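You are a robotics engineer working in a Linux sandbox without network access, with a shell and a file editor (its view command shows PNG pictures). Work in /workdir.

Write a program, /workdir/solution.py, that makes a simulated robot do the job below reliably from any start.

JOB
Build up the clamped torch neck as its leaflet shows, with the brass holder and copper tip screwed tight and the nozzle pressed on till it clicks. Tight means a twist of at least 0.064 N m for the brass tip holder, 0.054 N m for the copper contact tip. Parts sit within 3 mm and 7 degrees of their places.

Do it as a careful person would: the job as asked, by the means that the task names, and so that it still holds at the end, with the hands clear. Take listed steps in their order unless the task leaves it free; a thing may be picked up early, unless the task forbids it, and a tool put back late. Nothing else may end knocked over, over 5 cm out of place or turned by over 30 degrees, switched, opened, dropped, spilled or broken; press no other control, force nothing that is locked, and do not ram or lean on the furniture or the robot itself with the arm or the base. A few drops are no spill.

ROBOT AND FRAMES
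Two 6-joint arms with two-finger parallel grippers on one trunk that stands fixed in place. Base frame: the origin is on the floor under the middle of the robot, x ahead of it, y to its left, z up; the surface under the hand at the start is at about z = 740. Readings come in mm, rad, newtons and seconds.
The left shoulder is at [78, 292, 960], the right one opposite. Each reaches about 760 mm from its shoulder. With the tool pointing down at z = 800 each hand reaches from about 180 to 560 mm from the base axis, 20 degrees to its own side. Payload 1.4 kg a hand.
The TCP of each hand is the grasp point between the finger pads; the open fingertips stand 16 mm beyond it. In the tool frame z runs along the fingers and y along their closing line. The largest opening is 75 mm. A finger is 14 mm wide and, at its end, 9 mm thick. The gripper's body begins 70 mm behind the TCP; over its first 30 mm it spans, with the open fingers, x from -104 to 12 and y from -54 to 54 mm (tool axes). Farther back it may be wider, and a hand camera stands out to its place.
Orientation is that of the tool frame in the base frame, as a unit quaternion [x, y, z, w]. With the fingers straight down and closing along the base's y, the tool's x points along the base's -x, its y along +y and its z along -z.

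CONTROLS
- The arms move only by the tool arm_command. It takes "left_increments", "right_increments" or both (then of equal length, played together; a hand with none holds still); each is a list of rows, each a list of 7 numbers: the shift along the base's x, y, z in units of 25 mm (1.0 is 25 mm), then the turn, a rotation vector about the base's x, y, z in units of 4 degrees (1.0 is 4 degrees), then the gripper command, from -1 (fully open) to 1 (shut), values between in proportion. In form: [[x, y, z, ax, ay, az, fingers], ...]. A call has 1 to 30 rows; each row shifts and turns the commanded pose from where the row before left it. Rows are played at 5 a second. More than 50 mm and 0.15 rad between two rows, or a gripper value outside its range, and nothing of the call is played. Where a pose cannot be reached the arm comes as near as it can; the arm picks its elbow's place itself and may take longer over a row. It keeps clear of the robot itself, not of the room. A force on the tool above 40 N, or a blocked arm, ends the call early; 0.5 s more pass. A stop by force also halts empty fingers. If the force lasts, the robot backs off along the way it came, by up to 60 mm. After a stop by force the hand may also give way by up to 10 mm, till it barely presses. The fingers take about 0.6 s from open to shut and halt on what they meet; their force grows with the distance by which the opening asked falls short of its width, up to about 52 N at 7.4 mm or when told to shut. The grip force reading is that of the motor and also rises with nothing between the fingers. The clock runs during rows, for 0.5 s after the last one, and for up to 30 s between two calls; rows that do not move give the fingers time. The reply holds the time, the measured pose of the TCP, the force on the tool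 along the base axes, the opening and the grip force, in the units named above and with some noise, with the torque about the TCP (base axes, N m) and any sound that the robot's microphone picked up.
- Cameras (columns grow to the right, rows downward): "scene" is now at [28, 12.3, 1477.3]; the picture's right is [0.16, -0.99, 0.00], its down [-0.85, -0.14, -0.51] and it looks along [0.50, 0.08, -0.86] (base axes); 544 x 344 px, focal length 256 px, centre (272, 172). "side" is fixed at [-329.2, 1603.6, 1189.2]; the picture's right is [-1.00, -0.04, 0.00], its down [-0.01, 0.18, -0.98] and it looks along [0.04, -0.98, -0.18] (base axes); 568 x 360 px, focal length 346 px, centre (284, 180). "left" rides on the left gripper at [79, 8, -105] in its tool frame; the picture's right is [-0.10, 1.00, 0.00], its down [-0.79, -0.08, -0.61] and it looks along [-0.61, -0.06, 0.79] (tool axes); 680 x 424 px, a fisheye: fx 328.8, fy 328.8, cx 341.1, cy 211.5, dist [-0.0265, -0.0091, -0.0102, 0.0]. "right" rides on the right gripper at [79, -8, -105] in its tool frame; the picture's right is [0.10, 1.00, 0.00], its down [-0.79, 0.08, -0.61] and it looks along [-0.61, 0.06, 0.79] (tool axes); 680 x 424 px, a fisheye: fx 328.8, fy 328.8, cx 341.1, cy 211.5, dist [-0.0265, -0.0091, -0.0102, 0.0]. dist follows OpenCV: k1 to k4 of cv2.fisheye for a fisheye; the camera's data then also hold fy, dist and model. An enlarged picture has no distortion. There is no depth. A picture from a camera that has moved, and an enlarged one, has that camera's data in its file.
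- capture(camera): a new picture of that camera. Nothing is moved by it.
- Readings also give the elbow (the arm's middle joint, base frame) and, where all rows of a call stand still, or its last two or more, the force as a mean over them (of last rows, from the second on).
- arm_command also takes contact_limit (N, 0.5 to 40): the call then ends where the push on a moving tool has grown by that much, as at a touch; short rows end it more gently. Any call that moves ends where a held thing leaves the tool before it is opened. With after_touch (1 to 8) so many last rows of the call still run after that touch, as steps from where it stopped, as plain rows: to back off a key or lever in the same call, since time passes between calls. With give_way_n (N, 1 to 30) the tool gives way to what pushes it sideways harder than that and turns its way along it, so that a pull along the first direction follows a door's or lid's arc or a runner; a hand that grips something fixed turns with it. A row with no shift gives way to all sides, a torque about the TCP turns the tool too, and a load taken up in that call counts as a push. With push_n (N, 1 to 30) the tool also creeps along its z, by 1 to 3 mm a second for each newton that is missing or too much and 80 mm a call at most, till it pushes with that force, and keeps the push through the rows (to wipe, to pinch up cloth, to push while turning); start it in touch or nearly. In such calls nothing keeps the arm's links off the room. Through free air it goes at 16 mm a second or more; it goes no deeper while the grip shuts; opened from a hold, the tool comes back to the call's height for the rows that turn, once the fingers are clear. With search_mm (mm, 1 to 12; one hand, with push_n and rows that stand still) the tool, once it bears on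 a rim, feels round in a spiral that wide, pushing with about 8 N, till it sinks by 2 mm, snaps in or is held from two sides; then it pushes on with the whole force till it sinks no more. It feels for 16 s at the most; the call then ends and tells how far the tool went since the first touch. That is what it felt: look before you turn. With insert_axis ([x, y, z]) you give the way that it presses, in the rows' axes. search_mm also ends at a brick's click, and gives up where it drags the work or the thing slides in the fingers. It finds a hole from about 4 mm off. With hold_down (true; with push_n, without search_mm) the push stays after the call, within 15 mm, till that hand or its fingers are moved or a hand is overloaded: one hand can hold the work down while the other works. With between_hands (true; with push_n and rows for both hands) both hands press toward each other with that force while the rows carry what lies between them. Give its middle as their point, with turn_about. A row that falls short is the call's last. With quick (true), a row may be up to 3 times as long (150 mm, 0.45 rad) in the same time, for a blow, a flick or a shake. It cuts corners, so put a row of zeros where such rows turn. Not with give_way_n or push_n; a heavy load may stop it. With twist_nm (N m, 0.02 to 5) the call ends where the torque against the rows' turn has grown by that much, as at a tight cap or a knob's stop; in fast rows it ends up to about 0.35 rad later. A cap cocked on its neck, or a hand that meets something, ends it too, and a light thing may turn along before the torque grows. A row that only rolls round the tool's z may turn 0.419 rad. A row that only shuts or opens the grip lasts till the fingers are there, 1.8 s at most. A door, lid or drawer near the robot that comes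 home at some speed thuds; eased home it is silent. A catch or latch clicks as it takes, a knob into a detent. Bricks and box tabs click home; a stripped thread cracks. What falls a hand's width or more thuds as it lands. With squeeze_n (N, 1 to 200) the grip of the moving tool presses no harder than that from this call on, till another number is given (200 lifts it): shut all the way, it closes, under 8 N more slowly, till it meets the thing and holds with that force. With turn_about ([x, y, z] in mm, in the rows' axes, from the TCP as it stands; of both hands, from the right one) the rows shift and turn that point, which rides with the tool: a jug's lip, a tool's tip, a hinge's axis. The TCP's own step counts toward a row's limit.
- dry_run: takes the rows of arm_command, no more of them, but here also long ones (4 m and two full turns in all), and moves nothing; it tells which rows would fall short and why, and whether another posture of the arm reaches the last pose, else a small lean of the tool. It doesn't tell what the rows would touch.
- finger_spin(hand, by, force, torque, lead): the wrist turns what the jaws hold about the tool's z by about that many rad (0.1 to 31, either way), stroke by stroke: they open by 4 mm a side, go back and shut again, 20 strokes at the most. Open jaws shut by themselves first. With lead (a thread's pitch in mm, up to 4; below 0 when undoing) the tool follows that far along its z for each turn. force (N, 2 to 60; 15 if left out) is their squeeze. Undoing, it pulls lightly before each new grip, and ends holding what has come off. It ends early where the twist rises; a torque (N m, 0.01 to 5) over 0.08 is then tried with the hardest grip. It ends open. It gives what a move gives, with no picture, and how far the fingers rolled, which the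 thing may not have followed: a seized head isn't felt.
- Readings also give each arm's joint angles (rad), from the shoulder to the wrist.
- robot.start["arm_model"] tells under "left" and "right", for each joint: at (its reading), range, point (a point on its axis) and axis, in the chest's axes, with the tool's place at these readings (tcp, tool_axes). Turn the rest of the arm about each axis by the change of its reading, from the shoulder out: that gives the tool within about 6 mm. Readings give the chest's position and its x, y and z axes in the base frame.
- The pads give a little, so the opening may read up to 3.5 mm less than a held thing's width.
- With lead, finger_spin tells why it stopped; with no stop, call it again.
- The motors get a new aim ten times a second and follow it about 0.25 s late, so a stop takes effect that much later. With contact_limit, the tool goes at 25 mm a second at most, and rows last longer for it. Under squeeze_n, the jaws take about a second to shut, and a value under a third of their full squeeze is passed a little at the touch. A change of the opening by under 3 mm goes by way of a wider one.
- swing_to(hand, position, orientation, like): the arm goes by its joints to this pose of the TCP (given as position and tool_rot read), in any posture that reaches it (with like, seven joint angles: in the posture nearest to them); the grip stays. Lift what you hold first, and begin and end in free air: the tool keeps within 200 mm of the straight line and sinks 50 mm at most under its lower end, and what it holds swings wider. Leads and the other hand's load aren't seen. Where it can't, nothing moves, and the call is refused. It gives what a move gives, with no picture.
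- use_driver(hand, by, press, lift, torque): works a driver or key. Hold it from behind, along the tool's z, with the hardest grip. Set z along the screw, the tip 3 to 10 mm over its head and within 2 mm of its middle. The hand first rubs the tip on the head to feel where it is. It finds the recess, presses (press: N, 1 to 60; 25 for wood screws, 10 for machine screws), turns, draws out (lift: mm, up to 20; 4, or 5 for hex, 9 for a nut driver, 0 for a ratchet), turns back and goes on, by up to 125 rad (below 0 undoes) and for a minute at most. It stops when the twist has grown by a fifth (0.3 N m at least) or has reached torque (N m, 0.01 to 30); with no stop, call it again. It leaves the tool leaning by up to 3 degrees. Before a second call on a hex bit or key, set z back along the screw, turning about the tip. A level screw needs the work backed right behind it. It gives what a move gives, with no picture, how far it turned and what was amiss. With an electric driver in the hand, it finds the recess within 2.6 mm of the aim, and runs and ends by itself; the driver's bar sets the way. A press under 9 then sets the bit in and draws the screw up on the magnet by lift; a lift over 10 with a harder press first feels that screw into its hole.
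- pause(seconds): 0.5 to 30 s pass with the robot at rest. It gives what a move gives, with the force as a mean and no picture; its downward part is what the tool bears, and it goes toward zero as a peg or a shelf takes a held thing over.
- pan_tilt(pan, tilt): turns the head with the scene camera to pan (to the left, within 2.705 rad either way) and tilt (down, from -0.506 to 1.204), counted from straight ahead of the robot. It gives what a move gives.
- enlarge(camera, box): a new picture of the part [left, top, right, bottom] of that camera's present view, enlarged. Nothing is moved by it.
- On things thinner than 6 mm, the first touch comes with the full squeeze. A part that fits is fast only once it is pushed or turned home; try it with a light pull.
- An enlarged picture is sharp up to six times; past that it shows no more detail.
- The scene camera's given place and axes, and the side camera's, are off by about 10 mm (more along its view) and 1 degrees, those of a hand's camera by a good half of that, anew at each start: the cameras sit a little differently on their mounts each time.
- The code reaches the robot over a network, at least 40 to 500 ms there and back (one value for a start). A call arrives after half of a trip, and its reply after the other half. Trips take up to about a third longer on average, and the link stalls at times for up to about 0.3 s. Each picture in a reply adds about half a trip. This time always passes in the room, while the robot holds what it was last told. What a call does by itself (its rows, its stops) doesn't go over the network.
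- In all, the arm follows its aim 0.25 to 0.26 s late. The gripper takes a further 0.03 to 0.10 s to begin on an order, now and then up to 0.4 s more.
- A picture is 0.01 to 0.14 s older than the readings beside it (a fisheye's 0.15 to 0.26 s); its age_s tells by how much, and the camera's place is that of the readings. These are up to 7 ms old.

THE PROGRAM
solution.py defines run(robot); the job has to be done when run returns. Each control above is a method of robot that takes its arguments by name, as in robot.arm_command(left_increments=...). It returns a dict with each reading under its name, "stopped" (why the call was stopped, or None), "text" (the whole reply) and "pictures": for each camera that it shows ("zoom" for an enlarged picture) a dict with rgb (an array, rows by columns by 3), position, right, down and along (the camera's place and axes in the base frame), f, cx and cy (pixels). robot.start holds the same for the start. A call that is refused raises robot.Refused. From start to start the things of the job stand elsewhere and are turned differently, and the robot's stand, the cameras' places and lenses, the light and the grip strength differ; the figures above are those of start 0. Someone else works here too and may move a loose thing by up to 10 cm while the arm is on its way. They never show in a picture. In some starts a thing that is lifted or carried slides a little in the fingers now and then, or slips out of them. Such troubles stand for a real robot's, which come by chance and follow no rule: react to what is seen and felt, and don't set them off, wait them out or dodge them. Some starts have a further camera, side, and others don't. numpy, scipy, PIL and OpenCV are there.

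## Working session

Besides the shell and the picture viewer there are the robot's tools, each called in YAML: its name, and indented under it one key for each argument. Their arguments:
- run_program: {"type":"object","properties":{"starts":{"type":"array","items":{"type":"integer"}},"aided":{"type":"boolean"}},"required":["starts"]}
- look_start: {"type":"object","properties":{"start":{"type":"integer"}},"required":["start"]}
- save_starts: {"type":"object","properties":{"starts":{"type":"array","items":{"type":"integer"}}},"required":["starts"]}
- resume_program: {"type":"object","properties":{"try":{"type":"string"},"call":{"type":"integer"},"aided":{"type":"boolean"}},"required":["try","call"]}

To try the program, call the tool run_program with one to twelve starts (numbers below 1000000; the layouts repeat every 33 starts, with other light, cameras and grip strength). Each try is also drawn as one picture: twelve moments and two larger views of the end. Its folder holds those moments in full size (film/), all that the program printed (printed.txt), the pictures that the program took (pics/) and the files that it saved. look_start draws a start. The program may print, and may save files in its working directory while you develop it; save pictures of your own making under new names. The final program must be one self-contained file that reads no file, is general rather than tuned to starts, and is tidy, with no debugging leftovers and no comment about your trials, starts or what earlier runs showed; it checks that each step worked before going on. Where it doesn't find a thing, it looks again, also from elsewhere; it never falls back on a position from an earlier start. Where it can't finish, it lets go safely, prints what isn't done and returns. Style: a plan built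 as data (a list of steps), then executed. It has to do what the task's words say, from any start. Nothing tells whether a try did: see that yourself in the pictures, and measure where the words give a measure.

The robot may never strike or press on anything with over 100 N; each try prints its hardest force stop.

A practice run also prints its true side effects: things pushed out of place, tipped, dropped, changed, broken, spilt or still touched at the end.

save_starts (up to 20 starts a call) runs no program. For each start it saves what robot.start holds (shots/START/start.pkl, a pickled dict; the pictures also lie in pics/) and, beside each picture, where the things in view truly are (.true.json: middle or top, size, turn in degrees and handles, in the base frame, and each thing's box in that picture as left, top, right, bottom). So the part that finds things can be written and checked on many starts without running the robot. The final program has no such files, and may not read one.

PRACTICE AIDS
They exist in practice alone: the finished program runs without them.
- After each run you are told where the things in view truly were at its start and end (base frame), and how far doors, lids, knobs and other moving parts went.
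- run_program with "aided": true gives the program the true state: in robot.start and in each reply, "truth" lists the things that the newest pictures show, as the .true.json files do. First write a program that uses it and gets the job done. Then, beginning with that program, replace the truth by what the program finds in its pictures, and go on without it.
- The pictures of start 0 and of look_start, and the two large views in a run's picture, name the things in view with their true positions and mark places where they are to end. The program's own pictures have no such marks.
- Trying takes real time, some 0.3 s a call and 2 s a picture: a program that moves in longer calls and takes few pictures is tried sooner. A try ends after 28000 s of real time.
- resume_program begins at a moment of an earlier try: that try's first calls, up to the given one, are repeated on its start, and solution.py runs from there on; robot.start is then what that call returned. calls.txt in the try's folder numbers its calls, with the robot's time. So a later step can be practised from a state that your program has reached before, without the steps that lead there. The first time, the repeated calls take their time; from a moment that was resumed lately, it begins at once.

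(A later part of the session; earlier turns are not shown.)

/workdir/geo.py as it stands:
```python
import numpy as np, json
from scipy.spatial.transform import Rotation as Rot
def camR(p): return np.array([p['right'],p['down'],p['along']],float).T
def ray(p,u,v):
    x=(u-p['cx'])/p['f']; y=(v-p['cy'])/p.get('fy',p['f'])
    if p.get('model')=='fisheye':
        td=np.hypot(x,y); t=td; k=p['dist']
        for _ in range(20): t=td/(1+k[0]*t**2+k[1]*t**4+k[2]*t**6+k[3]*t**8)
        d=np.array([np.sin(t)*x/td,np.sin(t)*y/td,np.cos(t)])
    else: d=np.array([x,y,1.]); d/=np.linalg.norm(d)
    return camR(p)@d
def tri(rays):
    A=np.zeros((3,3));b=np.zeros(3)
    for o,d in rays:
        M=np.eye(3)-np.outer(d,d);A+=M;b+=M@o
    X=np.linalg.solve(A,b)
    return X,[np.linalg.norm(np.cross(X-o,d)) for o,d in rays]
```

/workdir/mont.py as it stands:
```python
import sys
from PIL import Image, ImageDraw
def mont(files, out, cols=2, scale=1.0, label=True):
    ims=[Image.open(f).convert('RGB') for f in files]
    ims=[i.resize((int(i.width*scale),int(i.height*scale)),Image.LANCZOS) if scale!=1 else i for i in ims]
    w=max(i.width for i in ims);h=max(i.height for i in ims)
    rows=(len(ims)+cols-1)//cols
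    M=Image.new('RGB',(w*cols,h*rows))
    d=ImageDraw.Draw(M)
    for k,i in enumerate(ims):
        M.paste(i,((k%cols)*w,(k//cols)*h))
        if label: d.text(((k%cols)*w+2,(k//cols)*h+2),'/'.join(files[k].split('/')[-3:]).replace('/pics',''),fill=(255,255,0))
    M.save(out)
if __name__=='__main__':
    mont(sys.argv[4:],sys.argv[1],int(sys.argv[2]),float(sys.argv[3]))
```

```bash
cd /workdir; head -c 9000 runs/003_start0/printed.txt | cut -c1-420; ls runs/003_start0/pics; cat runs/003_start0/calls.txt | tail -8
```

```text
/workdir/runs/003_start0 3.13.15 (main, Aug  5 2026, 12:25:43) [GCC 15.3.0] True ['Refused', 'start']
1.040729284286499 time: 1.9
left_position: [284.5, 234.5, 1025.5]
left_tool_rot: [0.0, 1.0, 0.003, -0.001]
left_force: [2.2, -2.0, 1.5]
left_wrist_torque: [0.02, 0.05, -0.02]
left_finger_gap: 74.9
left_grasp_force: 0.0
left_joint angles: [0.243, 0.031, 0.0, 1.613, 1.501, 1.576, 0.241]
left_elbow: [89.0, 295.2, 1224.3]
right_position: [332.8, -190.9, 1024.5]
right_tool_rot: [-0.002, 1.0, 0.001, -0.004]
right_force: [-1.7, -1.4, -1.6]
right_wrist_torque: [-0.02, -0.01, -0.02]
right_finger_gap: 75.1
right_grasp_force: 0.2
right_joint angles: [0.33, 0.265, 0.0, 1.346, 1.536, 1.567, 0.326]
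right_elbow: [142.8, -268.8, 1212.1]
right hand out of reach, approached as far as the arm can: row 6 (row 6: joint 4 at its end (1 is at the shoulder); short by 11.0 mm and 0.0 rad)
left joints allow a turn about the tool's z of: [2.443, -1.92]
right joints allow a turn about the tool's z of: [1.745, -2.443]
chest position: [-0.1, 0.1, 959.8]
chest axes: [[1.0, 0.0, 0.0], [0.0, 1.0, 0.0], [0.0, 0.0, 1.0]]
head pan, tilt: [0.162, 1.037] [] <class 'dict'>
[540, -25, 900] 0 right hand would fall short: row 1 (row 1: joint 4 at its end (1 is at the shoulder); short by 171.0 mm and 0.0 rad; no clear posture reaches the last pose from here; it does with the tool turned by [0.367, -0.367, 0.0] rad about the base axes)
[540, -25, 900] 45 right hand would fall short: row 1 (row 1: joint 4 at its end (1 is at the shoulder); short by 183.0 mm and 0.489 rad; no clear posture reaches the last pose from here; it does with the tool turned by [0.367, -0.367, 0.0] rad about the base axes)
[540, -25, 900] 90 right hand would fall short: row 1 (row 1: joint 4 at its end (1 is at the shoulder); short by 179.0 mm and 0.942 rad; no clear posture reaches the last pose from here; it does with the tool turned by [0.0, -0.524, 0.0] rad about the base axes)
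[540, -25, 900] -45 right hand would fall short: row 1 (row 1: joint 4 at its end (1 is at the shoulder); short by 148.0 mm and 0.384 rad; no clear posture reaches the last pose from here; it does with the tool turned by [0.192, -0.192, 0.0] rad about the base axes)
[540, -25, 900] -90 right hand would fall short: row 1 (row 1: joint 4 at its end (1 is at the shoulder); short by 81.0 mm and 0.419 rad; no clear posture reaches the last pose from here; it does with the tool turned by [0.262, 0.0, 0.0] rad about the base axes)
[520, -25, 900] 0 right hand would fall short: row 1 (row 1: joint 4 at its end (1 is at the shoulder); short by 141.0 mm and 0.0 rad; no clear posture reaches the last pose from here; it does with the tool turned by [0.367, -0.367, 0.0] rad about the base axes)
[520, -25, 900] 45 right hand would fall short: row 1 (row 1: joint 4 at its end (1 is at the shoulder); short by 152.0 mm and 0.419 rad; no clear posture reaches the last pose from here; it does with the tool turned by [0.367, -0.367, 0.0] rad about the base axes)
[520, -25, 900] 90 right hand would fall short: row 1 (row 1: joint 4 at its end (1 is at the shoulder); short by 153.0 mm and 0.855 rad; no clear posture reaches the last pose from here; it does with the tool turned by [0.192, -0.192, 0.0] rad about the base axes)
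[520, -25, 900] -45 right hand would fall short: row 1 (row 1: joint 4 at its end (1 is at the shoulder); short by 106.0 mm and 0.297 rad; no clear posture reaches the last pose from here; it does with the tool turned by [0.192, -0.192, 0.0] rad about the base axes)
[520, -25, 900] -90 right hand would fall short: row 1 (row 1: joint 4 at its end (1 is at the shoulder); short by 35.0 mm and 0.192 rad; no clear posture reaches the last pose from here; it does with the tool turned by [0.262, 0.0, 0.0] rad about the base axes)
[500, -25, 900] 0 right hand would fall short: row 1 (row 1: joint 4 at its end (1 is at the shoulder); short by 112.0 mm and 0.0 rad; no clear posture reaches the last pose from here; it does with the tool turned by [0.192, -0.192, 0.0] rad about the base axes)
[500, -25, 900] 45 right hand would fall short: row 1 (row 1: joint 4 at its end (1 is at the shoulder); short by 123.0 mm and 0.367 rad; no clear posture reaches the last pose from here; it does with the tool turned by [0.192, -0.192, 0.0] rad about the base axes)
[500, -25, 900] 90 right hand would fall short: row 1 (row 1: joint 4 at its end (1 is at the shoulder); short by 121.0 mm and 0.716 rad; no clear posture reaches the last pose from here; it does with the tool turned by [0.0, -0.262, 0.0] rad about the base axes)
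[500, -25, 900] -45 right hand would fall short: row 1 (row 1: joint 4 at its end (1 is at the shoulder); short by 76.0 mm and 0.227 rad; no clear posture reaches the last pose from here; it does with the tool turned by [0.262, 0.0, 0.0] rad about the base axes)
[500, -25, 900] -90 every row is in reach
[480, -25, 900] 0 right hand would fall short: row 1 (row 1: joint 4 at its end (1 is at the shoulder); short by 83.0 mm and 0.0 rad; no clear posture reaches the last pose from here; it does with the tool turned by [0.192, -0.192, 0.0] rad about the base axes)
[480, -25, 900] 45 right hand would fall short: row 1 (row 1: joint 4 at its end (1 is at the shoulder); short by 96.0 mm and 0.297 rad; no clear posture reaches the last pose from here; it does with the tool turned by [0.192, -0.192, 0.0] rad about the base axes)
[480, -25, 900] 90 right hand would fall short: row 1 (row 1: joint 4 at its end (1 is at the shoulder); short by 78.0 mm and 0.489 rad; no clear posture reaches the last pose from here; it does with the tool turned by [0.0, -0.262, 0.0] rad about the base axes)
[480, -25, 900] -45 right hand would fall short: row 1 (row 1: joint 4 at its end (1 is at the shoulder); short by 33.0 mm and 0.105 rad; no clear posture reaches the last pose from here; it does with the tool turned by [0.262, 0.0, 0.0] rad about the base axes)
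[480, -25, 900] -90 every row is in reach
{'stopped': None, 'text': 'every row is in reach', 'every row is in reach': '', 'truth': [{'name': 'insulator ring', 'centre': [408.0, 93.0, 746.0], 'size': [29.0, 29.0, 12.0], 'yaw': -136.0, 'tilt': 0, 'foot_top_z': [740.0, 752.0]}, {'name': 'gas diffuser', 'centre': [459.0, 75.0, 752.0], 'size': [20.0, 20.0, 24.0], 'yaw': -45.0, 'tilt': 0, 'foot_top_z': [740.0, 764.0]}, {'name': 'brass tip holder', 'centre': [443.0
1.35762619972229 taken ['right']
1.2457282543182373 3.12 times; it has an f, cx and cy of its own ['zoom']
{'position': array([ 253.9, -198.1, 1130.1]), 'right': array([-0.1014,  0.9949,  0.0042]), 'down': array([0.7905, 0.078 , 0.6075]), 'along': array([ 0.6041,  0.0649, -0.7943]), 'f': 1025.6, 'cx': 344.0, 'cy': 273.0, 'age_s': 0.242} (680, 680, 3)
time: 7.2
left_position: [284.4, 234.5, 1025.5]
left_tool_rot: [0.0, 1.0, 0.003, -0.001]
left_force: [2.0, -0.6, 0.6]
left_mean force: [1.5, -0.68, 0.68]
left_wrist_torque: [0.05, 0.02, 0.0]
left_finger_gap: 74.9
left_grasp_force: 0.0
left_joint angles: [0.243, 0.031, 0.0, 1.613, 1.501, 1.576, 0.241]
left_elbow: [89.0, 295.2, 1224.3]
right_position: [332.7, -190.7, 1024.0]
right_tool_rot: [-0.001, 1.0, 0.001, -0.004]
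right_force: [-0.4, -1.0, 0.1]
right_mean force: [0.0, 0.34, -0.08]
right_wrist_torque: [-0.01, 0.0, -0.03]
right_finger_gap: 0.0
right_grasp_force: 39.8
right_joint angles: [0.33, 0.265, 0.0, 1.349, 1.532, 1.566, 0.328]
right_elbow: [142.8, -268.8, 1212.1]
right joints allow a turn about the tool's z of: [1.745, -2.443]
chest position: [-0.1, 0.1, 959.8]
chest axes: [[1.0, 0.0, 0.0], [0.0, 1.0, 0.0], [0.0, 0.0, 1.0]]
head pan, tilt: [0.162, 1
000_left.json
000_left.png
000_right.json
000_right.png
000_scene.json
000_scene.png
000_side.json
000_side.png
022_right.json
022_right.png
024_zoom.json
024_zoom.png
026_right.json
026_right.png
20 4.7 s dry_run
21 4.8 s dry_run
22 5.0 s capture
23 5.2 s enlarge
24 7.2 s arm_command
25 7.3 s capture
26 8.6 s pause
27 9.8 s pan_tilt
```

```bash
cd /workdir; python3 - <<'EOF'
from geo import *
a=json.load(open('runs/002_start0/pics/006_zoom.json'))
def on(p,u,v,z):
    d=ray(p,u,v);o=np.array(p['position']);return o+d*(z-o[2])/d[2]
print('holder top',on(a,(1034-816)/1.5,463/1.5,778))
for u,v in ((1024,326),(1034,242),(1388,376)): print(on(a,(u-816)/1.5,v/1.5,749))
for u,v in ((997,347),(1013,227),(1412,400),(1411,278)): print(on(a,(u-816)/1.5,v/1.5,746))
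for z in (860,880,900,920,940): print(on(a,189,58,z))
EOF
python3 mont.py v/a.png 2 1 runs/003_start0/pics/02*.png
```

```text
holder top [450.13990234 -21.97644886 778.        ]
[540.88624216 -11.48727394 749.        ]
[590.37645133 -11.28802335 749.        ]
[ 540.14471365 -179.33263686  749.        ]
[ 5.29156169e+02 -3.74470985e-01  7.46000000e+02]
[ 6.00080564e+02 -4.52806251e-01  7.46000000e+02]
[ 530.76272106 -191.01911784  746.        ]
[ 600.38571656 -190.69919109  746.        ]
[591.88360941 -27.30121133 860.        ]
[573.61425547 -26.02140536 880.        ]
[555.34490153 -24.74159939 900.        ]
[537.07554759 -23.46179342 920.        ]
[518.80619365 -22.18198745 940.        ]
```

View /workdir/v/a.png

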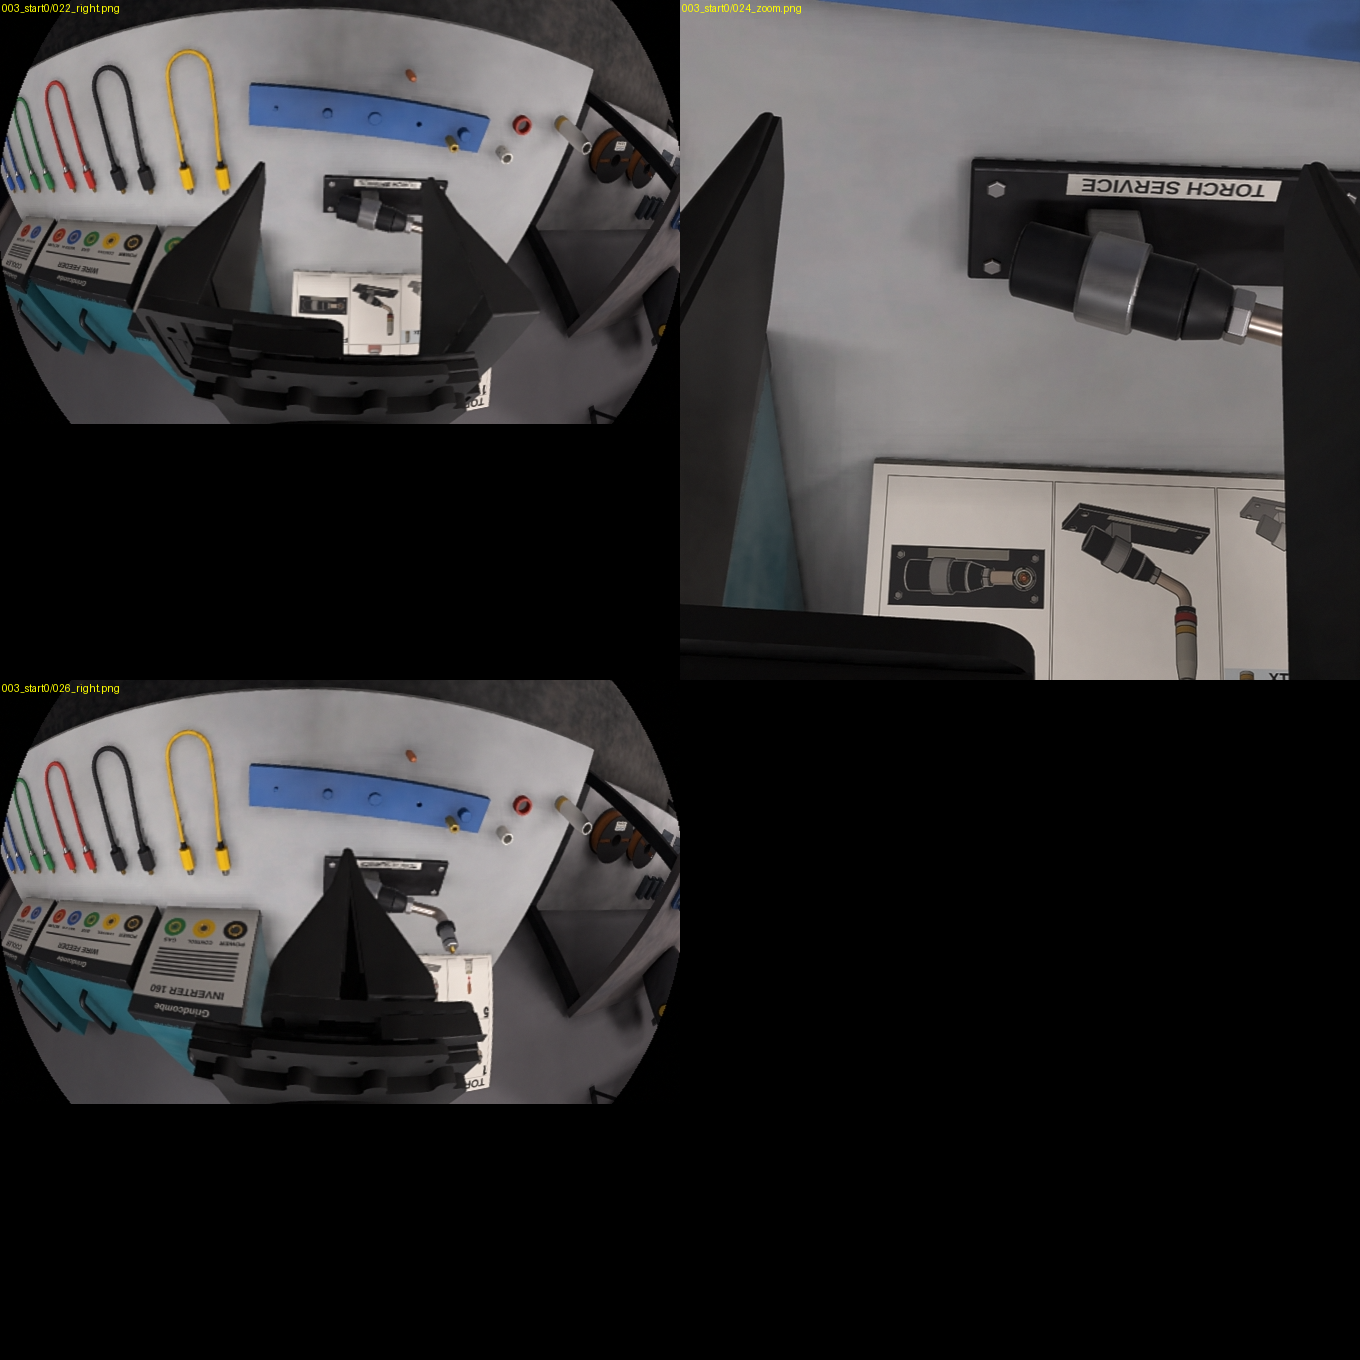

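```bash
cd /workdir; python3 - <<'EOF'
import pickle, json, numpy as np
for s in range(20):
    th=[]
    for c in ('scene','left','right','side'):
        th+=json.load(open(f'shots/{s}/pics/000_{c}.true.json'))['things']
    pl={tuple(t['centre']):t['yaw'] for t in th if t['name']=='yellow plug'}
    bl={tuple(t['centre']):t['yaw'] for t in th if t['name']=='black plug'}
    P=sorted(pl,key=lambda c:-c[1]); 
    if len(P)<2: print(s,pl,bl); continue
    a,b=np.array(P[0][:2]),np.array(P[1][:2]); ey=(a-b)/np.linalg.norm(a-b); 
    yaw=np.radians(pl[P[0]]+90); ex=np.array([np.cos(yaw),np.sin(yaw)]); ey=np.array([-ex[1],ex[0]])
    n=a+35*ex+315*ey
    bd=[t for t in th if 'board' in t['name']][0]
    q=np.array(bd['centre'][:2])-n
    lf=[t for t in th if 'leaflet' in t['name']]
    print(s,'yaw',round(np.degrees(yaw)),'neck',n.round(),'dL %.0f dR %.0f'%(np.linalg.norm(n-[60,300]),np.linalg.norm(n-[60,-300])),'board rel',round(q@ex),round(q@ey),round(bd['yaw']-np.degrees(yaw)), [(round((np.array(l['centre'][:2])-n)@ex),round((np.array(l['centre'][:2])-n)@ey),l.get('size'),l.get('foot_top_z')) for l in lf[:1]], set(t['name'] for t in th)-{'insulator ring','gas diffuser','brass tip holder','copper contact tip','conical nozzle','yellow control lead','blue peg board','yellow plug','black power lead','black plug'})
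EOF
```

```text
0 yaw 0 neck [558. -25.] dL 595 dR 569 board rel -137 -104 -94 [] set()
1 yaw 0 neck [558.  75.] dL 546 dR 623 board rel -131 -5 -88 [] {'red plug'}
2 yaw 0 neck [558.  75.] dL 546 dR 623 board rel -154 -36 -90 [] {'red plug'}
3 yaw 0 neck [558. -25.] dL 595 dR 569 board rel -103 -38 -80 [] set()
4 yaw 0 neck [558. -25.] dL 595 dR 569 board rel -152 -20 -90 [] set()
5 yaw 0 neck [558. 175.] dL 513 dR 688 board rel -152 -20 -90 [] set()
6 yaw 0 neck [508.  25.] dL 526 dR 553 board rel -140 -9 -92 [] set()
7 yaw 0 neck [558. -25.] dL 595 dR 569 board rel -152 -20 -90 [] set()
8 yaw -45 neck [518. -59.] dL 582 dR 518 board rel -138 46 -83 [(199, -17, [420.0, 193.0, 265.0], [740.0, 1005.0])] {'leaflet'}
9 yaw -45 neck [518. -59.] dL 582 dR 518 board rel -145 20 -91 [(225, -2, [420.0, 193.0, 265.0], [740.0, 1005.0])] {'leaflet'}
10 yaw 0 neck [508.  25.] dL 526 dR 553 board rel -152 -20 -90 [] set()
11 yaw -45 neck [589. -59.] dL 640 dR 582 board rel -111 -114 -94 [] set()
12 yaw -45 neck [518. -59.] dL 582 dR 518 board rel -169 -34 -91 [(169, -29, [420.0, 193.0, 265.0], [740.0, 1005.0])] {'leaflet'}
13 yaw -45 neck [ 483. -307.] dL 740 dR 424 board rel -153 -20 -90 [(225, -34, [420.0, 193.0, 265.0], [740.0, 1005.0])] {'leaflet'}
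14 yaw -45 neck [589. -59.] dL 640 dR 582 board rel -153 -20 -90 [(203, -35, [420.0, 193.0, 265.0], [740.0, 1005.0])] {'leaflet', 'red plug'}
15 yaw 0 neck [508.  75.] dL 501 dR 584 board rel -162 -15 -87 [(167, -13, [420.0, 193.0, 265.0], [740.0, 1005.0])] {'leaflet', 'red plug'}
16 {} {}
17 yaw 0 neck [558.  25.] dL 569 dR 595 board rel -152 -20 -90 [] set()
18 yaw 0 neck [508. 125.] dL 481 dR 618 board rel -125 -111 -89 [] {'red plug'}
19 yaw -45 neck [589. -59.] dL 640 dR 582 board rel -153 -20 -90 [] {'red plug'}
```

```bash
cd /workdir
python3 - <<'EOF'
import pickle, numpy as np
from scipy.spatial.transform import Rotation as Rot
np.set_printoptions(precision=3,suppress=True,linewidth=150)
def fk(m,q):
    R=np.eye(3);t=np.zeros(3)
    for i in range(7):
        if i==2: continue
        a=np.array(m['axis'][i]);a/=np.linalg.norm(a);p=np.array(m['point'][i])
        Ri=Rot.from_rotvec(a*(q[i]-m['at'][i])).as_matrix()
        t=t+R@(p-Ri@p);R=R@Ri
    return R@np.array(m['tcp'])+t,R@np.array(m['tool_axes']).T
d0=pickle.load(open('shots/0/start.pkl','rb'))
for s in range(0,20,2):
    d=pickle.load(open(f'shots/{s}/start.pkl','rb'))
    for h in('left','right'):
        m=d['arm_model'][h]
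        p,R=fk(d0['arm_model'][h],m['at'])
        p0,R0=fk(m,[0,0,0,np.pi/2,np.pi/2,np.pi/2,0])
        print(s,h,p-m['tcp'],np.array(d[h+'_position'])-m['tcp'],p0,Rot.from_matrix(R0@np.diag([-1,1,-1])).as_rotvec())
EOF
```

```text
0 left [0. 0. 0.] [  0.    0.3 960. ] [281.061 300.017  83.717] [-0. -0.  0.]
0 right [0. 0. 0.] [  0.    0.3 959.9] [ 281.041 -299.995   83.747] [ 0.  0. -0.]
2 left [0.128 0.023 0.028] [ -0.1  -0.1 960. ] [280.971 299.949  83.687] [-0.  0. -0.]
2 right [0.047 0.035 0.086] [ -0.1  -0.3 960. ] [ 280.96  -300.061   83.66 ] [0. 0. 0.]
4 left [ 0.052  0.056 -0.033] [ -0.1  -0.1 960. ] [281.005 299.973  83.74 ] [ 0. -0. -0.]
4 right [ 0.004 -0.044  0.028] [ -0.1   0.  960. ] [ 281.038 -299.952   83.719] [0. 0. 0.]
6 left [ 0.078  0.041 -0.018] [  0.1   0.1 959.9] [280.989 299.977  83.729] [-0. -0. -0.]
6 right [ 0.038 -0.051  0.057] [  0.   -0.3 960.1] [ 281.016 -299.947   83.687] [ 0. -0.  0.]
8 left [-0.003  0.016 -0.048] [  0.   0. 960.] [281.043 299.968  83.759] [ 0. -0.  0.]
8 right [0.059 0.005 0.004] [  0.    0.  959.9] [ 280.983 -299.984   83.744] [-0. -0. -0.]
10 left [ 0.022 -0.01   0.081] [  0.   -0.2 960. ] [281.042 299.961  83.662] [-0.  0. -0.]
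10 right [0.099 0.034 0.063] [ -0.1  -0.3 960. ] [ 280.926 -300.001   83.689] [0. 0. 0.]
12 left [ 0.016  0.045 -0.009] [  0.    0.  959.9] [281.038 299.918  83.737] [-0.  0. -0.]
12 right [ 0.003  0.058 -0.026] [ -0.1   0.2 960. ] [ 281.082 -300.023   83.762] [ 0. -0. -0.]
14 left [0.018 0.009 0.049] [  0.    0.1 960. ] [281.044 300.02   83.661] [0. 0. 0.]
14 right [0.013 0.027 0.102] [  0.2   0.  960.1] [ 281.048 -300.001   83.612] [ 0. -0. -0.]
16 left [ 0.038 -0.006  0.063] [  0.1   0.1 960. ] [281.01  300.022  83.643] [0. 0. 0.]
16 right [ 0.005 -0.003  0.026] [ -0.1  -0.1 959.9] [ 281.056 -299.977   83.751] [ 0. -0. -0.]
18 left [ 0.057 -0.024  0.036] [ -0.1  -0.1 960. ] [281.009 300.027  83.679] [-0.  0. -0.]
18 right [0.026 0.019 0.075] [  0.    0.  960.1] [ 280.996 -300.007   83.655] [ 0. -0. -0.]
```

```bash
cd /workdir; cat > kin.py <<'EOF'
import numpy as np
from scipy.spatial.transform import Rotation as Rot
RANGE=np.array([[-2.58309,3.01942],[-1.53589,2.05949],[0.03491,3.05433],[-1.53589,1.53589],[0.03491,3.10669],[-2.05949,2.05949]])
def rv(v): return Rot.from_rotvec(v).as_matrix()
def Rz(a): return rv([0,0,a])
def Ry(a): return rv([0,a,0])
def Rx(a): return rv([a,0,0])
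DOWN=np.diag([-1.,1,-1])
def tool(yaw,lean): return Rz(yaw)@Ry(-lean)@DOWN
SG={'left':-1,'right':1}
L1=264.;FA=np.array([245.,60.]);L2=np.hypot(*FA);A2=np.arctan2(60,245);L3=74.;L4=166.3;OFF=44.
def fk(hand,q,links=False):
    s=SG[hand]
    R=Rz(s*q[0]);p=np.array([60,-300.*s,960])+R@[20,0,0];P=[p]
    R=R@Ry(q[1]);p=p+R@[0,0,L1];P.append(p)
    R=R@Ry(q[2]-np.pi/2);p=p+R@[245,0,60];P.append(p)
    R=R@Ry(q[3]-np.pi/2);p=p+R@[0,0,-L3];P.append(p)
    R=R@Rx(-s*(q[4]-np.pi/2))@Rz(-s*q[5])@DOWN
    p=p+R@[OFF,0,L4]
    return (p,R,P) if links else (p,R)
def ik(hand,p,R):
    s=SG[hand]
    W=p-R@[OFF,0,L4]-np.array([60,-300.*s,960])
    a=np.arctan2(W[1],W[0]);Ra=Rz(-a);W=Ra@W;M=Ra@R@DOWN
    z=M[:,2]
    pitch=np.arctan2(z[0],z[2]);roll=np.arcsin(np.clip(-z[1],-1,1))
    N=Rx(-roll)@Ry(-pitch)@M;spin=np.arctan2(N[1,0],N[0,0])
    x=W[0]-20+L3*np.sin(pitch);h=W[2]+L3*np.cos(pitch);d=np.hypot(x,h)
    c=(d*d+L1*L1-L2*L2)/(2*d*L1)
    if abs(c)>1: return None
    q1=np.arctan2(x,h)-np.arccos(c)
    fx,fz=x-L1*np.sin(q1),h-L1*np.cos(q1)
    b=A2-np.arctan2(fz,fx)
    return np.array([s*a,q1,b-q1+np.pi/2,pitch-b+np.pi/2,np.pi/2-s*roll,-s*spin])
def margin(hand,p,R):
    q=ik(hand,p,R)
    if q is None: return -1
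    m=min((q-RANGE[:,0]).min(),(RANGE[:,1]-q).min())
    return min(m,q[2]-A2-0.0)
EOF
python3 - <<'EOF'
from kin import *
import pickle
np.set_printoptions(precision=3,suppress=True,linewidth=150)
for s in (0,1,4):
  d=pickle.load(open(f'shots/{s}/start.pkl','rb'))
  for h in ('left','right'):
    m=d['arm_model'][h]
    q=np.delete(m['at'],2);p,R=fk(h,q);print(p-m['tcp'],np.abs(R-np.array(m['tool_axes']).T).max(),ik(h,p,R)-q)
import itertools
def fkm(m,q):
    R=np.eye(3);t=np.zeros(3)
    for i in range(7):
        if i==2: continue
        a=np.array(m['axis'][i]);a/=np.linalg.norm(a);p=np.array(m['point'][i])
        Ri=Rot.from_rotvec(a*(q[i]-m['at'][i])).as_matrix()
        t=t+R@(p-Ri@p);R=R@Ri
    return R@np.array(m['tcp'])+t,R@np.array(m['tool_axes']).T
for h in('left','right'):
    q=np.array([.3,.8,.9,.4,2.2,-.8]);p,R=fk(h,q);p2,R2=fkm(d['arm_model'][h],np.insert(q,2,0));print(p-p2,np.abs(R-R2).max(),ik(h,p,R)-q)
for z in (905,935,755):
  print('z',z)
  for D in (424,480,520,546,570,582,620):
    out=[]
    for lean in (0,10,15,20,25,30,35,40,45,60):
        ok=[y for y in range(-180,180,2) if margin('right',np.array([60+D,-300,z]),tool(np.radians(y),np.radians(lean)))>0.1]
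        out.append(f'{lean}:{min(ok)}..{max(ok)}({2*len(ok)})' if ok else f'{lean}:-')
    print(D,' '.join(out))
EOF
```

```text
[ -0.058   0.002 959.982] 0.000168367710227396 [ 0. -0.  0. -0.  0. -0.]
[ -0.041  -0.006 959.954] 6.430680683823554e-05 [ 0.  0. -0.  0.  0.  0.]
[ -0.032   0.025 960.042] 7.372058555277054e-05 [ 0.  0. -0.  0.  0.  0.]
[  0.002  -0.058 960.044] 0.00013850031765385608 [-0.  0.  0. -0.  0. -0.]
[ -0.004   0.009 959.953] 0.00013289596401605232 [ 0.  0.  0. -0.  0.  0.]
[ -0.037  -0.05  959.982] 0.0001500137893854941 [ 0.  0. -0.  0.  0.  0.]
[ -0.003  -0.004 959.886] 8.706319568596577e-05 [-0. -0.  0. -0.  0.  0.]
[  0.029  -0.053 959.973] 0.00019237890840223537 [-0. -0.  0. -0.  0.  0.]
z 905
424 0:-116..116(234) 10:-112..112(226) 15:-110..110(222) 20:-108..108(218) 25:-104..104(210) 30:-100..100(202) 35:-96..96(194) 40:-92..92(186) 45:-90..90(182) 60:-84..84(170)
480 0:-116..116(52) 10:-86..86(174) 15:-86..86(174) 20:-86..86(174) 25:-86..86(174) 30:-84..84(170) 35:-84..84(170) 40:-84..84(170) 45:-82..82(166) 60:-80..80(162)
520 0:- 10:- 15:- 20:-56..56(114) 25:-66..66(134) 30:-70..70(142) 35:-74..74(150) 40:-74..74(150) 45:-76..76(154) 60:-76..76(154)
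546 0:- 10:- 15:- 20:- 25:-42..42(86) 30:-56..56(114) 35:-62..62(126) 40:-66..66(134) 45:-68..68(138) 60:-72..72(146)
570 0:- 10:- 15:- 20:- 25:- 30:-34..34(70) 35:-48..48(98) 40:-56..56(114) 45:-60..60(122) 60:-68..68(138)
582 0:- 10:- 15:- 20:- 25:- 30:-18..18(38) 35:-40..40(82) 40:-50..50(102) 45:-56..56(114) 60:-64..64(130)
620 0:- 10:- 15:- 20:- 25:- 30:- 35:- 40:-24..24(50) 45:-38..38(78) 60:-56..56(114)
z 935
424 0:-116..116(140) 10:-112..112(226) 15:-104..104(210) 20:-98..98(198) 25:-94..94(190) 30:-92..92(186) 35:-88..88(178) 40:-88..88(178) 45:-86..86(174) 60:-80..80(162)
480 0:- 10:- 15:-64..64(130) 20:-72..72(146) 25:-76..76(154) 30:-78..78(158) 35:-78..78(158) 40:-78..78(158) 45:-78..78(158) 60:-78..78(158)
520 0:- 10:- 15:- 20:-36..36(74) 25:-56..56(114) 30:-62..62(126) 35:-68..68(138) 40:-70..70(142) 45:-72..72(146) 60:-74..74(150)
546 0:- 10:- 15:- 20:- 25:-24..24(50) 30:-46..46(94) 35:-56..56(114) 40:-60..60(122) 45:-64..64(130) 60:-70..70(142)
570 0:- 10:- 15:- 20:- 25:- 30:-18..18(38) 35:-40..40(82) 40:-50..50(102) 45:-56..56(114) 60:-66..66(134)
582 0:- 10:- 15:- 20:- 25:- 30:- 35:-30..30(62) 40:-44..44(90) 45:-50..50(102) 60:-62..62(126)
620 0:- 10:- 15:- 20:- 25:- 30:- 35:- 40:-6..6(14) 45:-32..32(66) 60:-52..52(106)
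z 755
424 0:-116..116(234) 10:-112..112(226) 15:-110..110(222) 20:-108..108(218) 25:-106..106(214) 30:-102..102(206) 35:-100..100(202) 40:-96..96(194) 45:-94..94(190) 60:-84..84(170)
480 0:-116..116(234) 10:-112..112(226) 15:-110..110(222) 20:-108..108(218) 25:-106..106(214) 30:-104..104(210) 35:-100..100(202) 40:-98..98(198) 45:-96..96(194) 60:-86..86(174)
520 0:-116..116(88) 10:-112..112(226) 15:-110..110(222) 20:-106..106(214) 25:-98..98(198) 30:-94..94(190) 35:-92..92(186) 40:-90..90(182) 45:-88..88(178) 60:-82..82(166)
546 0:-116..116(20) 10:- 15:-52..52(106) 20:-72..72(146) 25:-76..76(154) 30:-78..78(158) 35:-78..78(158) 40:-78..78(158) 45:-78..78(158) 60:-76..76(154)
570 0:- 10:- 15:- 20:-28..28(58) 25:-54..54(110) 30:-62..62(126) 35:-66..66(134) 40:-68..68(138) 45:-70..70(142) 60:-72..72(146)
582 0:- 10:- 15:- 20:- 25:-38..38(78) 30:-52..52(106) 35:-60..60(122) 40:-64..64(130) 45:-66..66(134) 60:-70..70(142)
620 0:- 10:- 15:- 20:- 25:- 30:- 35:-32..32(66) 40:-44..44(90) 45:-50..50(102) 60:-60..60(122)
```

```bash
cd /workdir
cat > dev.py <<'EOF'
import numpy as np, pickle
from kin import *
np.set_printoptions(precision=2,suppress=True,linewidth=170)
class Arm:
    def __init__(s,robot,hand):
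        s.robot=robot;s.hand=hand;s.r=robot.start;s.grip=-1
    def pose(s):
        return np.array(s.r[s.hand+'_position']),Rot.from_quat(s.r[s.hand+'_tool_rot']).as_matrix()
    def q(s): return np.delete(s.r[s.hand+'_joint angles'],2)
    def rows(s,rows,**kw):
        s.r=s.robot.arm_command(**{s.hand+'_increments':[list(map(float,x)) for x in rows]},**kw)
        if s.r['stopped']: print('STOP',s.r['stopped'])
        for l in s.r['text'].split('\n'):
            if 'reach' in l or 'sound' in l or 'heard' in l: print('  !',l)
        return s.r
    def rel(s,d,w=(0,0,0),step=20,n=None,hold=0,**kw):
        d=np.array(d,float);w=np.array(w,float)
        n=n or int(max(1,np.ceil(np.linalg.norm(d)/step),np.ceil(np.linalg.norm(w)/0.1)))
        row=[*(d/25/n),*(np.degrees(w)/4/n),s.grip]
        rows=[row]*n+[[0]*6+[s.grip]]*hold
        for i in range(0,len(rows),30): s.rows(rows[i:i+30],**kw)
        return s.r
    def to(s,p,R,**kw):
        p0,R0=s.pose()
        return s.rel(np.array(p)-p0,Rot.from_matrix(R@R0.T).as_rotvec(),**kw)
    def err(s,p,R):
        p0,R0=s.pose()
        return p0-p,np.degrees(Rot.from_matrix(R0@R.T).as_rotvec())
    def joint_to(s,p,R):
        q0=s.q();q1=ik(s.hand,np.array(p),R)
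        n=int(np.ceil(np.abs(q1-q0).max()/0.05))+1
        P=[s.pose()]+[fk(s.hand,q0+(q1-q0)*k/n) for k in range(1,n+1)]
        rows=[[*((b[0]-a[0])/25),*(np.degrees(Rot.from_matrix(b[1]@a[1].T).as_rotvec())/4),s.grip] for a,b in zip(P,P[1:])]
        for i in range(0,len(rows),30): s.rows(rows[i:i+30])
EOF
cat > solution.py <<'EOF'
import sys; sys.path.insert(0,'/workdir')
from dev import *
def run(robot):
    A=Arm(robot,'right')
    p=np.array([470,-60,900.]);R=tool(np.radians(30),np.radians(35))
    A.joint_to(p,R);print(A.err(p,R),A.r['right_force'])
    for i in range(4):
        A.to(p,R);print(A.err(p,R),A.r['right_force'])
    for ax in range(3):
        for sg in (1,-1):
            out=[]
            p0=A.pose()[0]
            for i in range(10):
                d=np.zeros(3);d[ax]=0.5*sg
                A.rel(d); out.append(A.pose()[0]-p0)
            print('axis',ax,sg,A.r['right_force']);print(np.array(out).T)
    for i in range(5):
        A.rel([0,0,0]); print(A.err(p,R))
    for ax in range(3):
        for sg in (1,-1):
            p0=A.pose()[0]
            d=np.zeros(3);d[ax]=10*sg
            A.rel(d,n=3); print(d,A.pose()[0]-p0,A.err(p,R)[1],A.r['right_force'])
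            A.rel([0,0,0],n=3); print(d,A.pose()[0]-p0,A.r['right_mean force'])
    print(A.r['text'])
    robot.capture(camera='right');robot.capture(camera='scene');robot.capture(camera='side')
    r=robot.enlarge(camera='scene',box=[260,90,400,200])
    r=robot.enlarge(camera='side',box=[90,130,230,230])
EOF
```

```text
(no output)
```

run_program:
  starts: [0]
  aided: true

```text
start 0: the program ran to its end; ended at 81 s after 87 calls; force stops 0; side effects: none; picture: runs/004_start0/film.png
truly, at the start (base frame, mm): insulator ring middle [408.0, 93.0, 746.0], turned -136.0 degrees; gas diffuser middle [459.0, 75.0, 752.0], turned -45.0 degrees; brass tip holder middle [443.0, -22.0, 765.0], turned -133.0 degrees; copper contact tip middle [357.0, -93.0, 757.0], turned 73.0 degrees; conical nozzle middle [393.0, 172.0, 778.0], turned 147.0 degrees; yellow control lead middle [407.0, -370.0, 745.0]; blue peg board middle [421.0, -129.0, 753.0], turned -94.0 degrees; yellow plug middle [523.0, -340.0, 749.0], turned -90.0 degrees; black power lead middle [408.0, -505.0, 746.0]; yellow plug middle [523.0, -400.0, 749.0], turned -90.0 degrees; black plug middle [523.0, -475.0, 751.0], turned -90.0 degrees; black plug middle [523.0, -535.0, 751.0], turned -90.0 degrees
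truly, at the end (base frame, mm): insulator ring middle [408.0, 93.0, 746.0], turned -136.0 degrees; gas diffuser middle [459.0, 75.0, 752.0], turned -45.0 degrees; brass tip holder middle [443.0, -22.0, 765.0], turned -133.0 degrees; copper contact tip middle [357.0, -93.0, 757.0], turned 73.0 degrees; conical nozzle middle [393.0, 172.0, 778.0], turned 147.0 degrees; blue peg board middle [421.0, -129.0, 753.0], turned -94.0 degrees; yellow plug middle [523.0, -340.0, 749.0], turned -90.0 degrees; yellow control lead middle [407.0, -370.0, 745.0]; leaflet middle [849.0, -36.0, 873.0], turned -92.0 degrees; yellow plug middle [523.0, -400.0, 749.0], turned -90.0 degrees
-0.1  1.   1.   1.   1.5  0.6  0.7  0.9]]
axis 1 -1 [3.0, 2.0, 0.6]
[[ 0.8  1.1  1.7  1.7  0.5  0.5  0.7  0.7  1.   0.9]
 [ 0.4 -0.4 -1.1 -1.1 -1.8 -1.9 -3.1 -3.1 -4.2 -5. ]
 [ 0.3  0.   0.  -0.1 -0.4 -0.4 -0.9 -0.8 -0.8 -0.5]]
axis 2 1 [-0.7, 0.6, -1.5]
[[ 0.   0.   0.1  0.1  0.   0.6  0.6  0.4  0.3  0.3]
 [-0.1 -0.1 -0.3 -0.3 -0.3 -0.1 -0.1  0.1  0.5  0.5]
 [-0.2 -0.2  1.   1.   1.8  2.4  2.4  3.9  4.5  4.5]]
axis 2 -1 [0.9, 0.6, 0.7]
[[ 0.3  0.2  0.2  0.3  0.3  0.3  0.3 -0.1 -0.4 -0.4]
 [-0.2 -0.1 -0.1 -0.2 -0.2 -0.7 -0.7 -0.3 -0.8 -0.9]
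 [-0.2 -0.1 -0.1 -0.4 -0.4 -1.5 -1.5 -2.7 -3.6 -3.7]]
(array([ 0.2, -0.3,  0.8]), array([-0.  , -0.26, -0.51]))
(array([ 0.2, -0.3,  0.8]), array([-0.  , -0.26, -0.51]))
(array([ 0.2, -0.3,  0.8]), array([-0.  , -0.26, -0.51]))
(array([ 0.2, -0.3,  0.7]), array([-0.  , -0.26, -0.51]))
(array([ 0.1, -0.3,  0.7]), array([-0.  , -0.26, -0.51]))
[10.  0.  0.] [10.3  1.6  0.8] [ 0.14 -0.48 -0.36] [-2.0, -1.5, 0.1]
[10.  0.  0.] [10.4  1.6  0.9] [-2.58, -0.87, -0.11]
[-10.   0.   0.] [-9.7 -0.7 -1.5] [-0.06 -0.31 -0.27] [2.6, 1.6, -0.4]
[-10.   0.   0.] [-9.7 -0.7 -1.6] [2.35, 0.95, -0.2]
[ 0. 10.  0.] [-0.6  9.7  1. ] [ 0.22 -0.5  -0.19] [-1.5, -2.3, -0.7]
[ 0. 10.  0.] [-0.7  9.9  0.6] [-2.15, -1.72, -0.33]
[  0. -10.   0.] [ 0.4 -9.8 -0.7] [-0.   -0.26 -0.51] [1.9, 1.5, 1.0]
[  0. -10.   0.] [  0.  -10.2  -1.2] [2.49, 1.53, 0.2]
[ 0.  0. 10.] [0.4 0.2 9.6] [-0.   -0.26 -0.51] [-0.2, 0.8, -1.5]
[ 0.  0. 10.] [0.4 0.2 9.6] [0.17, 0.83, -1.32]
[  0.   0. -10.] [-0.5 -0.5 -8.3] [ 0.04 -0.4  -0.49] [-0.2, -0.3, 0.8]
[  0.   0. -10.] [-0.5 -0.6 -8.4] [-0.77, 0.42, 1.1]
time: 79.7
left_position: [285.5, 174.6, 1025.5]
left_tool_rot: [0.001, 1.0, 0.0, 0.001]
left_force: [-0.4, -0.1, 0.0]
left_mean force: [0.02, -0.07, -0.26]
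left_wrist_torque: [0.0, 0.0, 0.01]
left_finger_gap: 74.9
left_grasp_force: 0.0
left_joint angles: [0.438, 0.108, 0.0, 1.531, 1.503, 1.573, 0.435]
left_elbow: [100.7, 279.3, 1221.4]
right_position: [470.0, -60.1, 900.6]
right_tool_rot: [-0.243, 0.921, 0.076, 0.294]
right_force: [0.1, 0.7, 0.5]
right_mean force: [-0.77, 0.42, 1.1]
right_wrist_torque: [0.01, -0.01, -0.01]
right_finger_gap: 75.1
right_grasp_force: 0.0
right_joint angles: [0.532, 0.438, 0.0, 1.682, 0.407, 1.583, 0.014]
right_elbow: [172.8, -233.6, 1198.4]
right joints allow a turn about the tool's z of: [2.094, -2.094]
chest position: [-0.1, 0.1, 959.8]
chest axes: [[1.0, 0.0, 0.0], [0.0, 1.0, 0.0], [0.0, 0.0, 1.0]]
head pan, tilt: [0.162, 1.037]
```

```bash
cd /workdir; D=$(ls -d runs/* | tail -1); head -60 $D/printed.txt | cut -c1-200; python3 mont.py v/a.png 2 1.3 $(ls $D/pics/*.png | grep -v 000_ | grep -v _side)
```

```text
(array([ 0.3, -0.5,  0.8]), array([-0.1 ,  0.02, -0.  ])) [-1.5, -2.2, 0.0]
(array([ 0.2, -0.6,  0.9]), array([-0.03,  0.04,  0.14])) [-1.2, 0.2, 1.3]
(array([-0.5,  0.4, -0.4]), array([-0.03,  0.04,  0.14])) [0.0, -0.4, 0.0]
(array([-0.3, -0.1, -1.7]), array([-0.07,  0.17,  0.12])) [-1.4, -1.9, 0.5]
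(array([ 0.4,  0.1, -0.5]), array([-0.1 , -0.17, -0.29])) [2.9, 1.4, -0.1]
axis 0 1 [-2.2, -0.8, -0.9]
[[-0.1  0.2  1.8  1.9  2.4  2.5  3.3  4.4  4.4  5.1]
 [ 0.  -0.2  0.2  0.2  0.3  0.3  0.3  0.8  0.8  0.6]
 [ 0.   0.   1.1  1.1  1.6  1.6  0.8  1.5  1.5  1.1]]
axis 0 -1 [2.6, 0.8, -0.2]
[[ 0.  -0.5 -0.7 -1.3 -2.  -2.6 -4.1 -4.3 -4.6 -4.8]
 [ 0.   0.1  0.1  0.3  0.2 -0.5 -0.2 -0.4 -0.6 -0.5]
 [-0.1 -0.3 -0.1 -0.7  0.  -0.7 -1.5 -1.3 -1.2 -1. ]]
axis 1 1 [-1.6, -0.6, -0.1]
[[-0.3 -0.3 -1.  -0.4 -0.5 -0.5 -0.3 -0.8 -0.8 -1.3]
 [ 0.6  0.6  1.4  2.4  2.9  2.9  3.5  4.2  4.3  4.9]
 [-0.3 -0.3 -0.1  1.   1.   1.   1.5  0.6  0.7  0.9]]
axis 1 -1 [3.0, 2.0, 0.6]
[[ 0.8  1.1  1.7  1.7  0.5  0.5  0.7  0.7  1.   0.9]
 [ 0.4 -0.4 -1.1 -1.1 -1.8 -1.9 -3.1 -3.1 -4.2 -5. ]
 [ 0.3  0.   0.  -0.1 -0.4 -0.4 -0.9 -0.8 -0.8 -0.5]]
axis 2 1 [-0.7, 0.6, -1.5]
[[ 0.   0.   0.1  0.1  0.   0.6  0.6  0.4  0.3  0.3]
 [-0.1 -0.1 -0.3 -0.3 -0.3 -0.1 -0.1  0.1  0.5  0.5]
 [-0.2 -0.2  1.   1.   1.8  2.4  2.4  3.9  4.5  4.5]]
axis 2 -1 [0.9, 0.6, 0.7]
[[ 0.3  0.2  0.2  0.3  0.3  0.3  0.3 -0.1 -0.4 -0.4]
 [-0.2 -0.1 -0.1 -0.2 -0.2 -0.7 -0.7 -0.3 -0.8 -0.9]
 [-0.2 -0.1 -0.1 -0.4 -0.4 -1.5 -1.5 -2.7 -3.6 -3.7]]
(array([ 0.2, -0.3,  0.8]), array([-0.  , -0.26, -0.51]))
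(array([ 0.2, -0.3,  0.8]), array([-0.  , -0.26, -0.51]))
(array([ 0.2, -0.3,  0.8]), array([-0.  , -0.26, -0.51]))
(array([ 0.2, -0.3,  0.7]), array([-0.  , -0.26, -0.51]))
(array([ 0.1, -0.3,  0.7]), array([-0.  , -0.26, -0.51]))
[10.  0.  0.] [10.3  1.6  0.8] [ 0.14 -0.48 -0.36] [-2.0, -1.5, 0.1]
[10.  0.  0.] [10.4  1.6  0.9] [-2.58, -0.87, -0.11]
[-10.   0.   0.] [-9.7 -0.7 -1.5] [-0.06 -0.31 -0.27] [2.6, 1.6, -0.4]
[-10.   0.   0.] [-9.7 -0.7 -1.6] [2.35, 0.95, -0.2]
[ 0. 10.  0.] [-0.6  9.7  1. ] [ 0.22 -0.5  -0.19] [-1.5, -2.3, -0.7]
[ 0. 10.  0.] [-0.7  9.9  0.6] [-2.15, -1.72, -0.33]
[  0. -10.   0.] [ 0.4 -9.8 -0.7] [-0.   -0.26 -0.51] [1.9, 1.5, 1.0]
[  0. -10.   0.] [  0.  -10.2  -1.2] [2.49, 1.53, 0.2]
[ 0.  0. 10.] [0.4 0.2 9.6] [-0.   -0.26 -0.51] [-0.2, 0.8, -1.5]
[ 0.  0. 10.] [0.4 0.2 9.6] [0.17, 0.83, -1.32]
[  0.   0. -10.] [-0.5 -0.5 -8.3] [ 0.04 -0.4  -0.49] [-0.2, -0.3, 0.8]
[  0.   0. -10.] [-0.5 -0.6 -8.4] [-0.77, 0.42, 1.1]
time: 79.7
left_position: [285.5, 174.6, 1025.5]
left_tool_rot: [0.001, 1.0, 0.0, 0.001]
left_force: [-0.4, -0.1, 0.0]
left_mean force: [0.02, -0.07, -0.26]
left_wrist_torque: [0.0, 0.0, 0.01]
left_finger_gap: 74.9
left_grasp_force: 0.0
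left_joint angles: [0.438, 0.108, 0.0, 1.531, 1.503, 1.573, 0.435]
left_elbow: [100.7, 279.3, 1221.4]
right_position: [470.0, -60.1, 900.6]
right_tool_rot: [-0.243, 0.921, 0.076, 0.294]
right_force: [0.1, 0.7, 0.5]
right_mean force: [-0.77, 0.42, 1.1]
```

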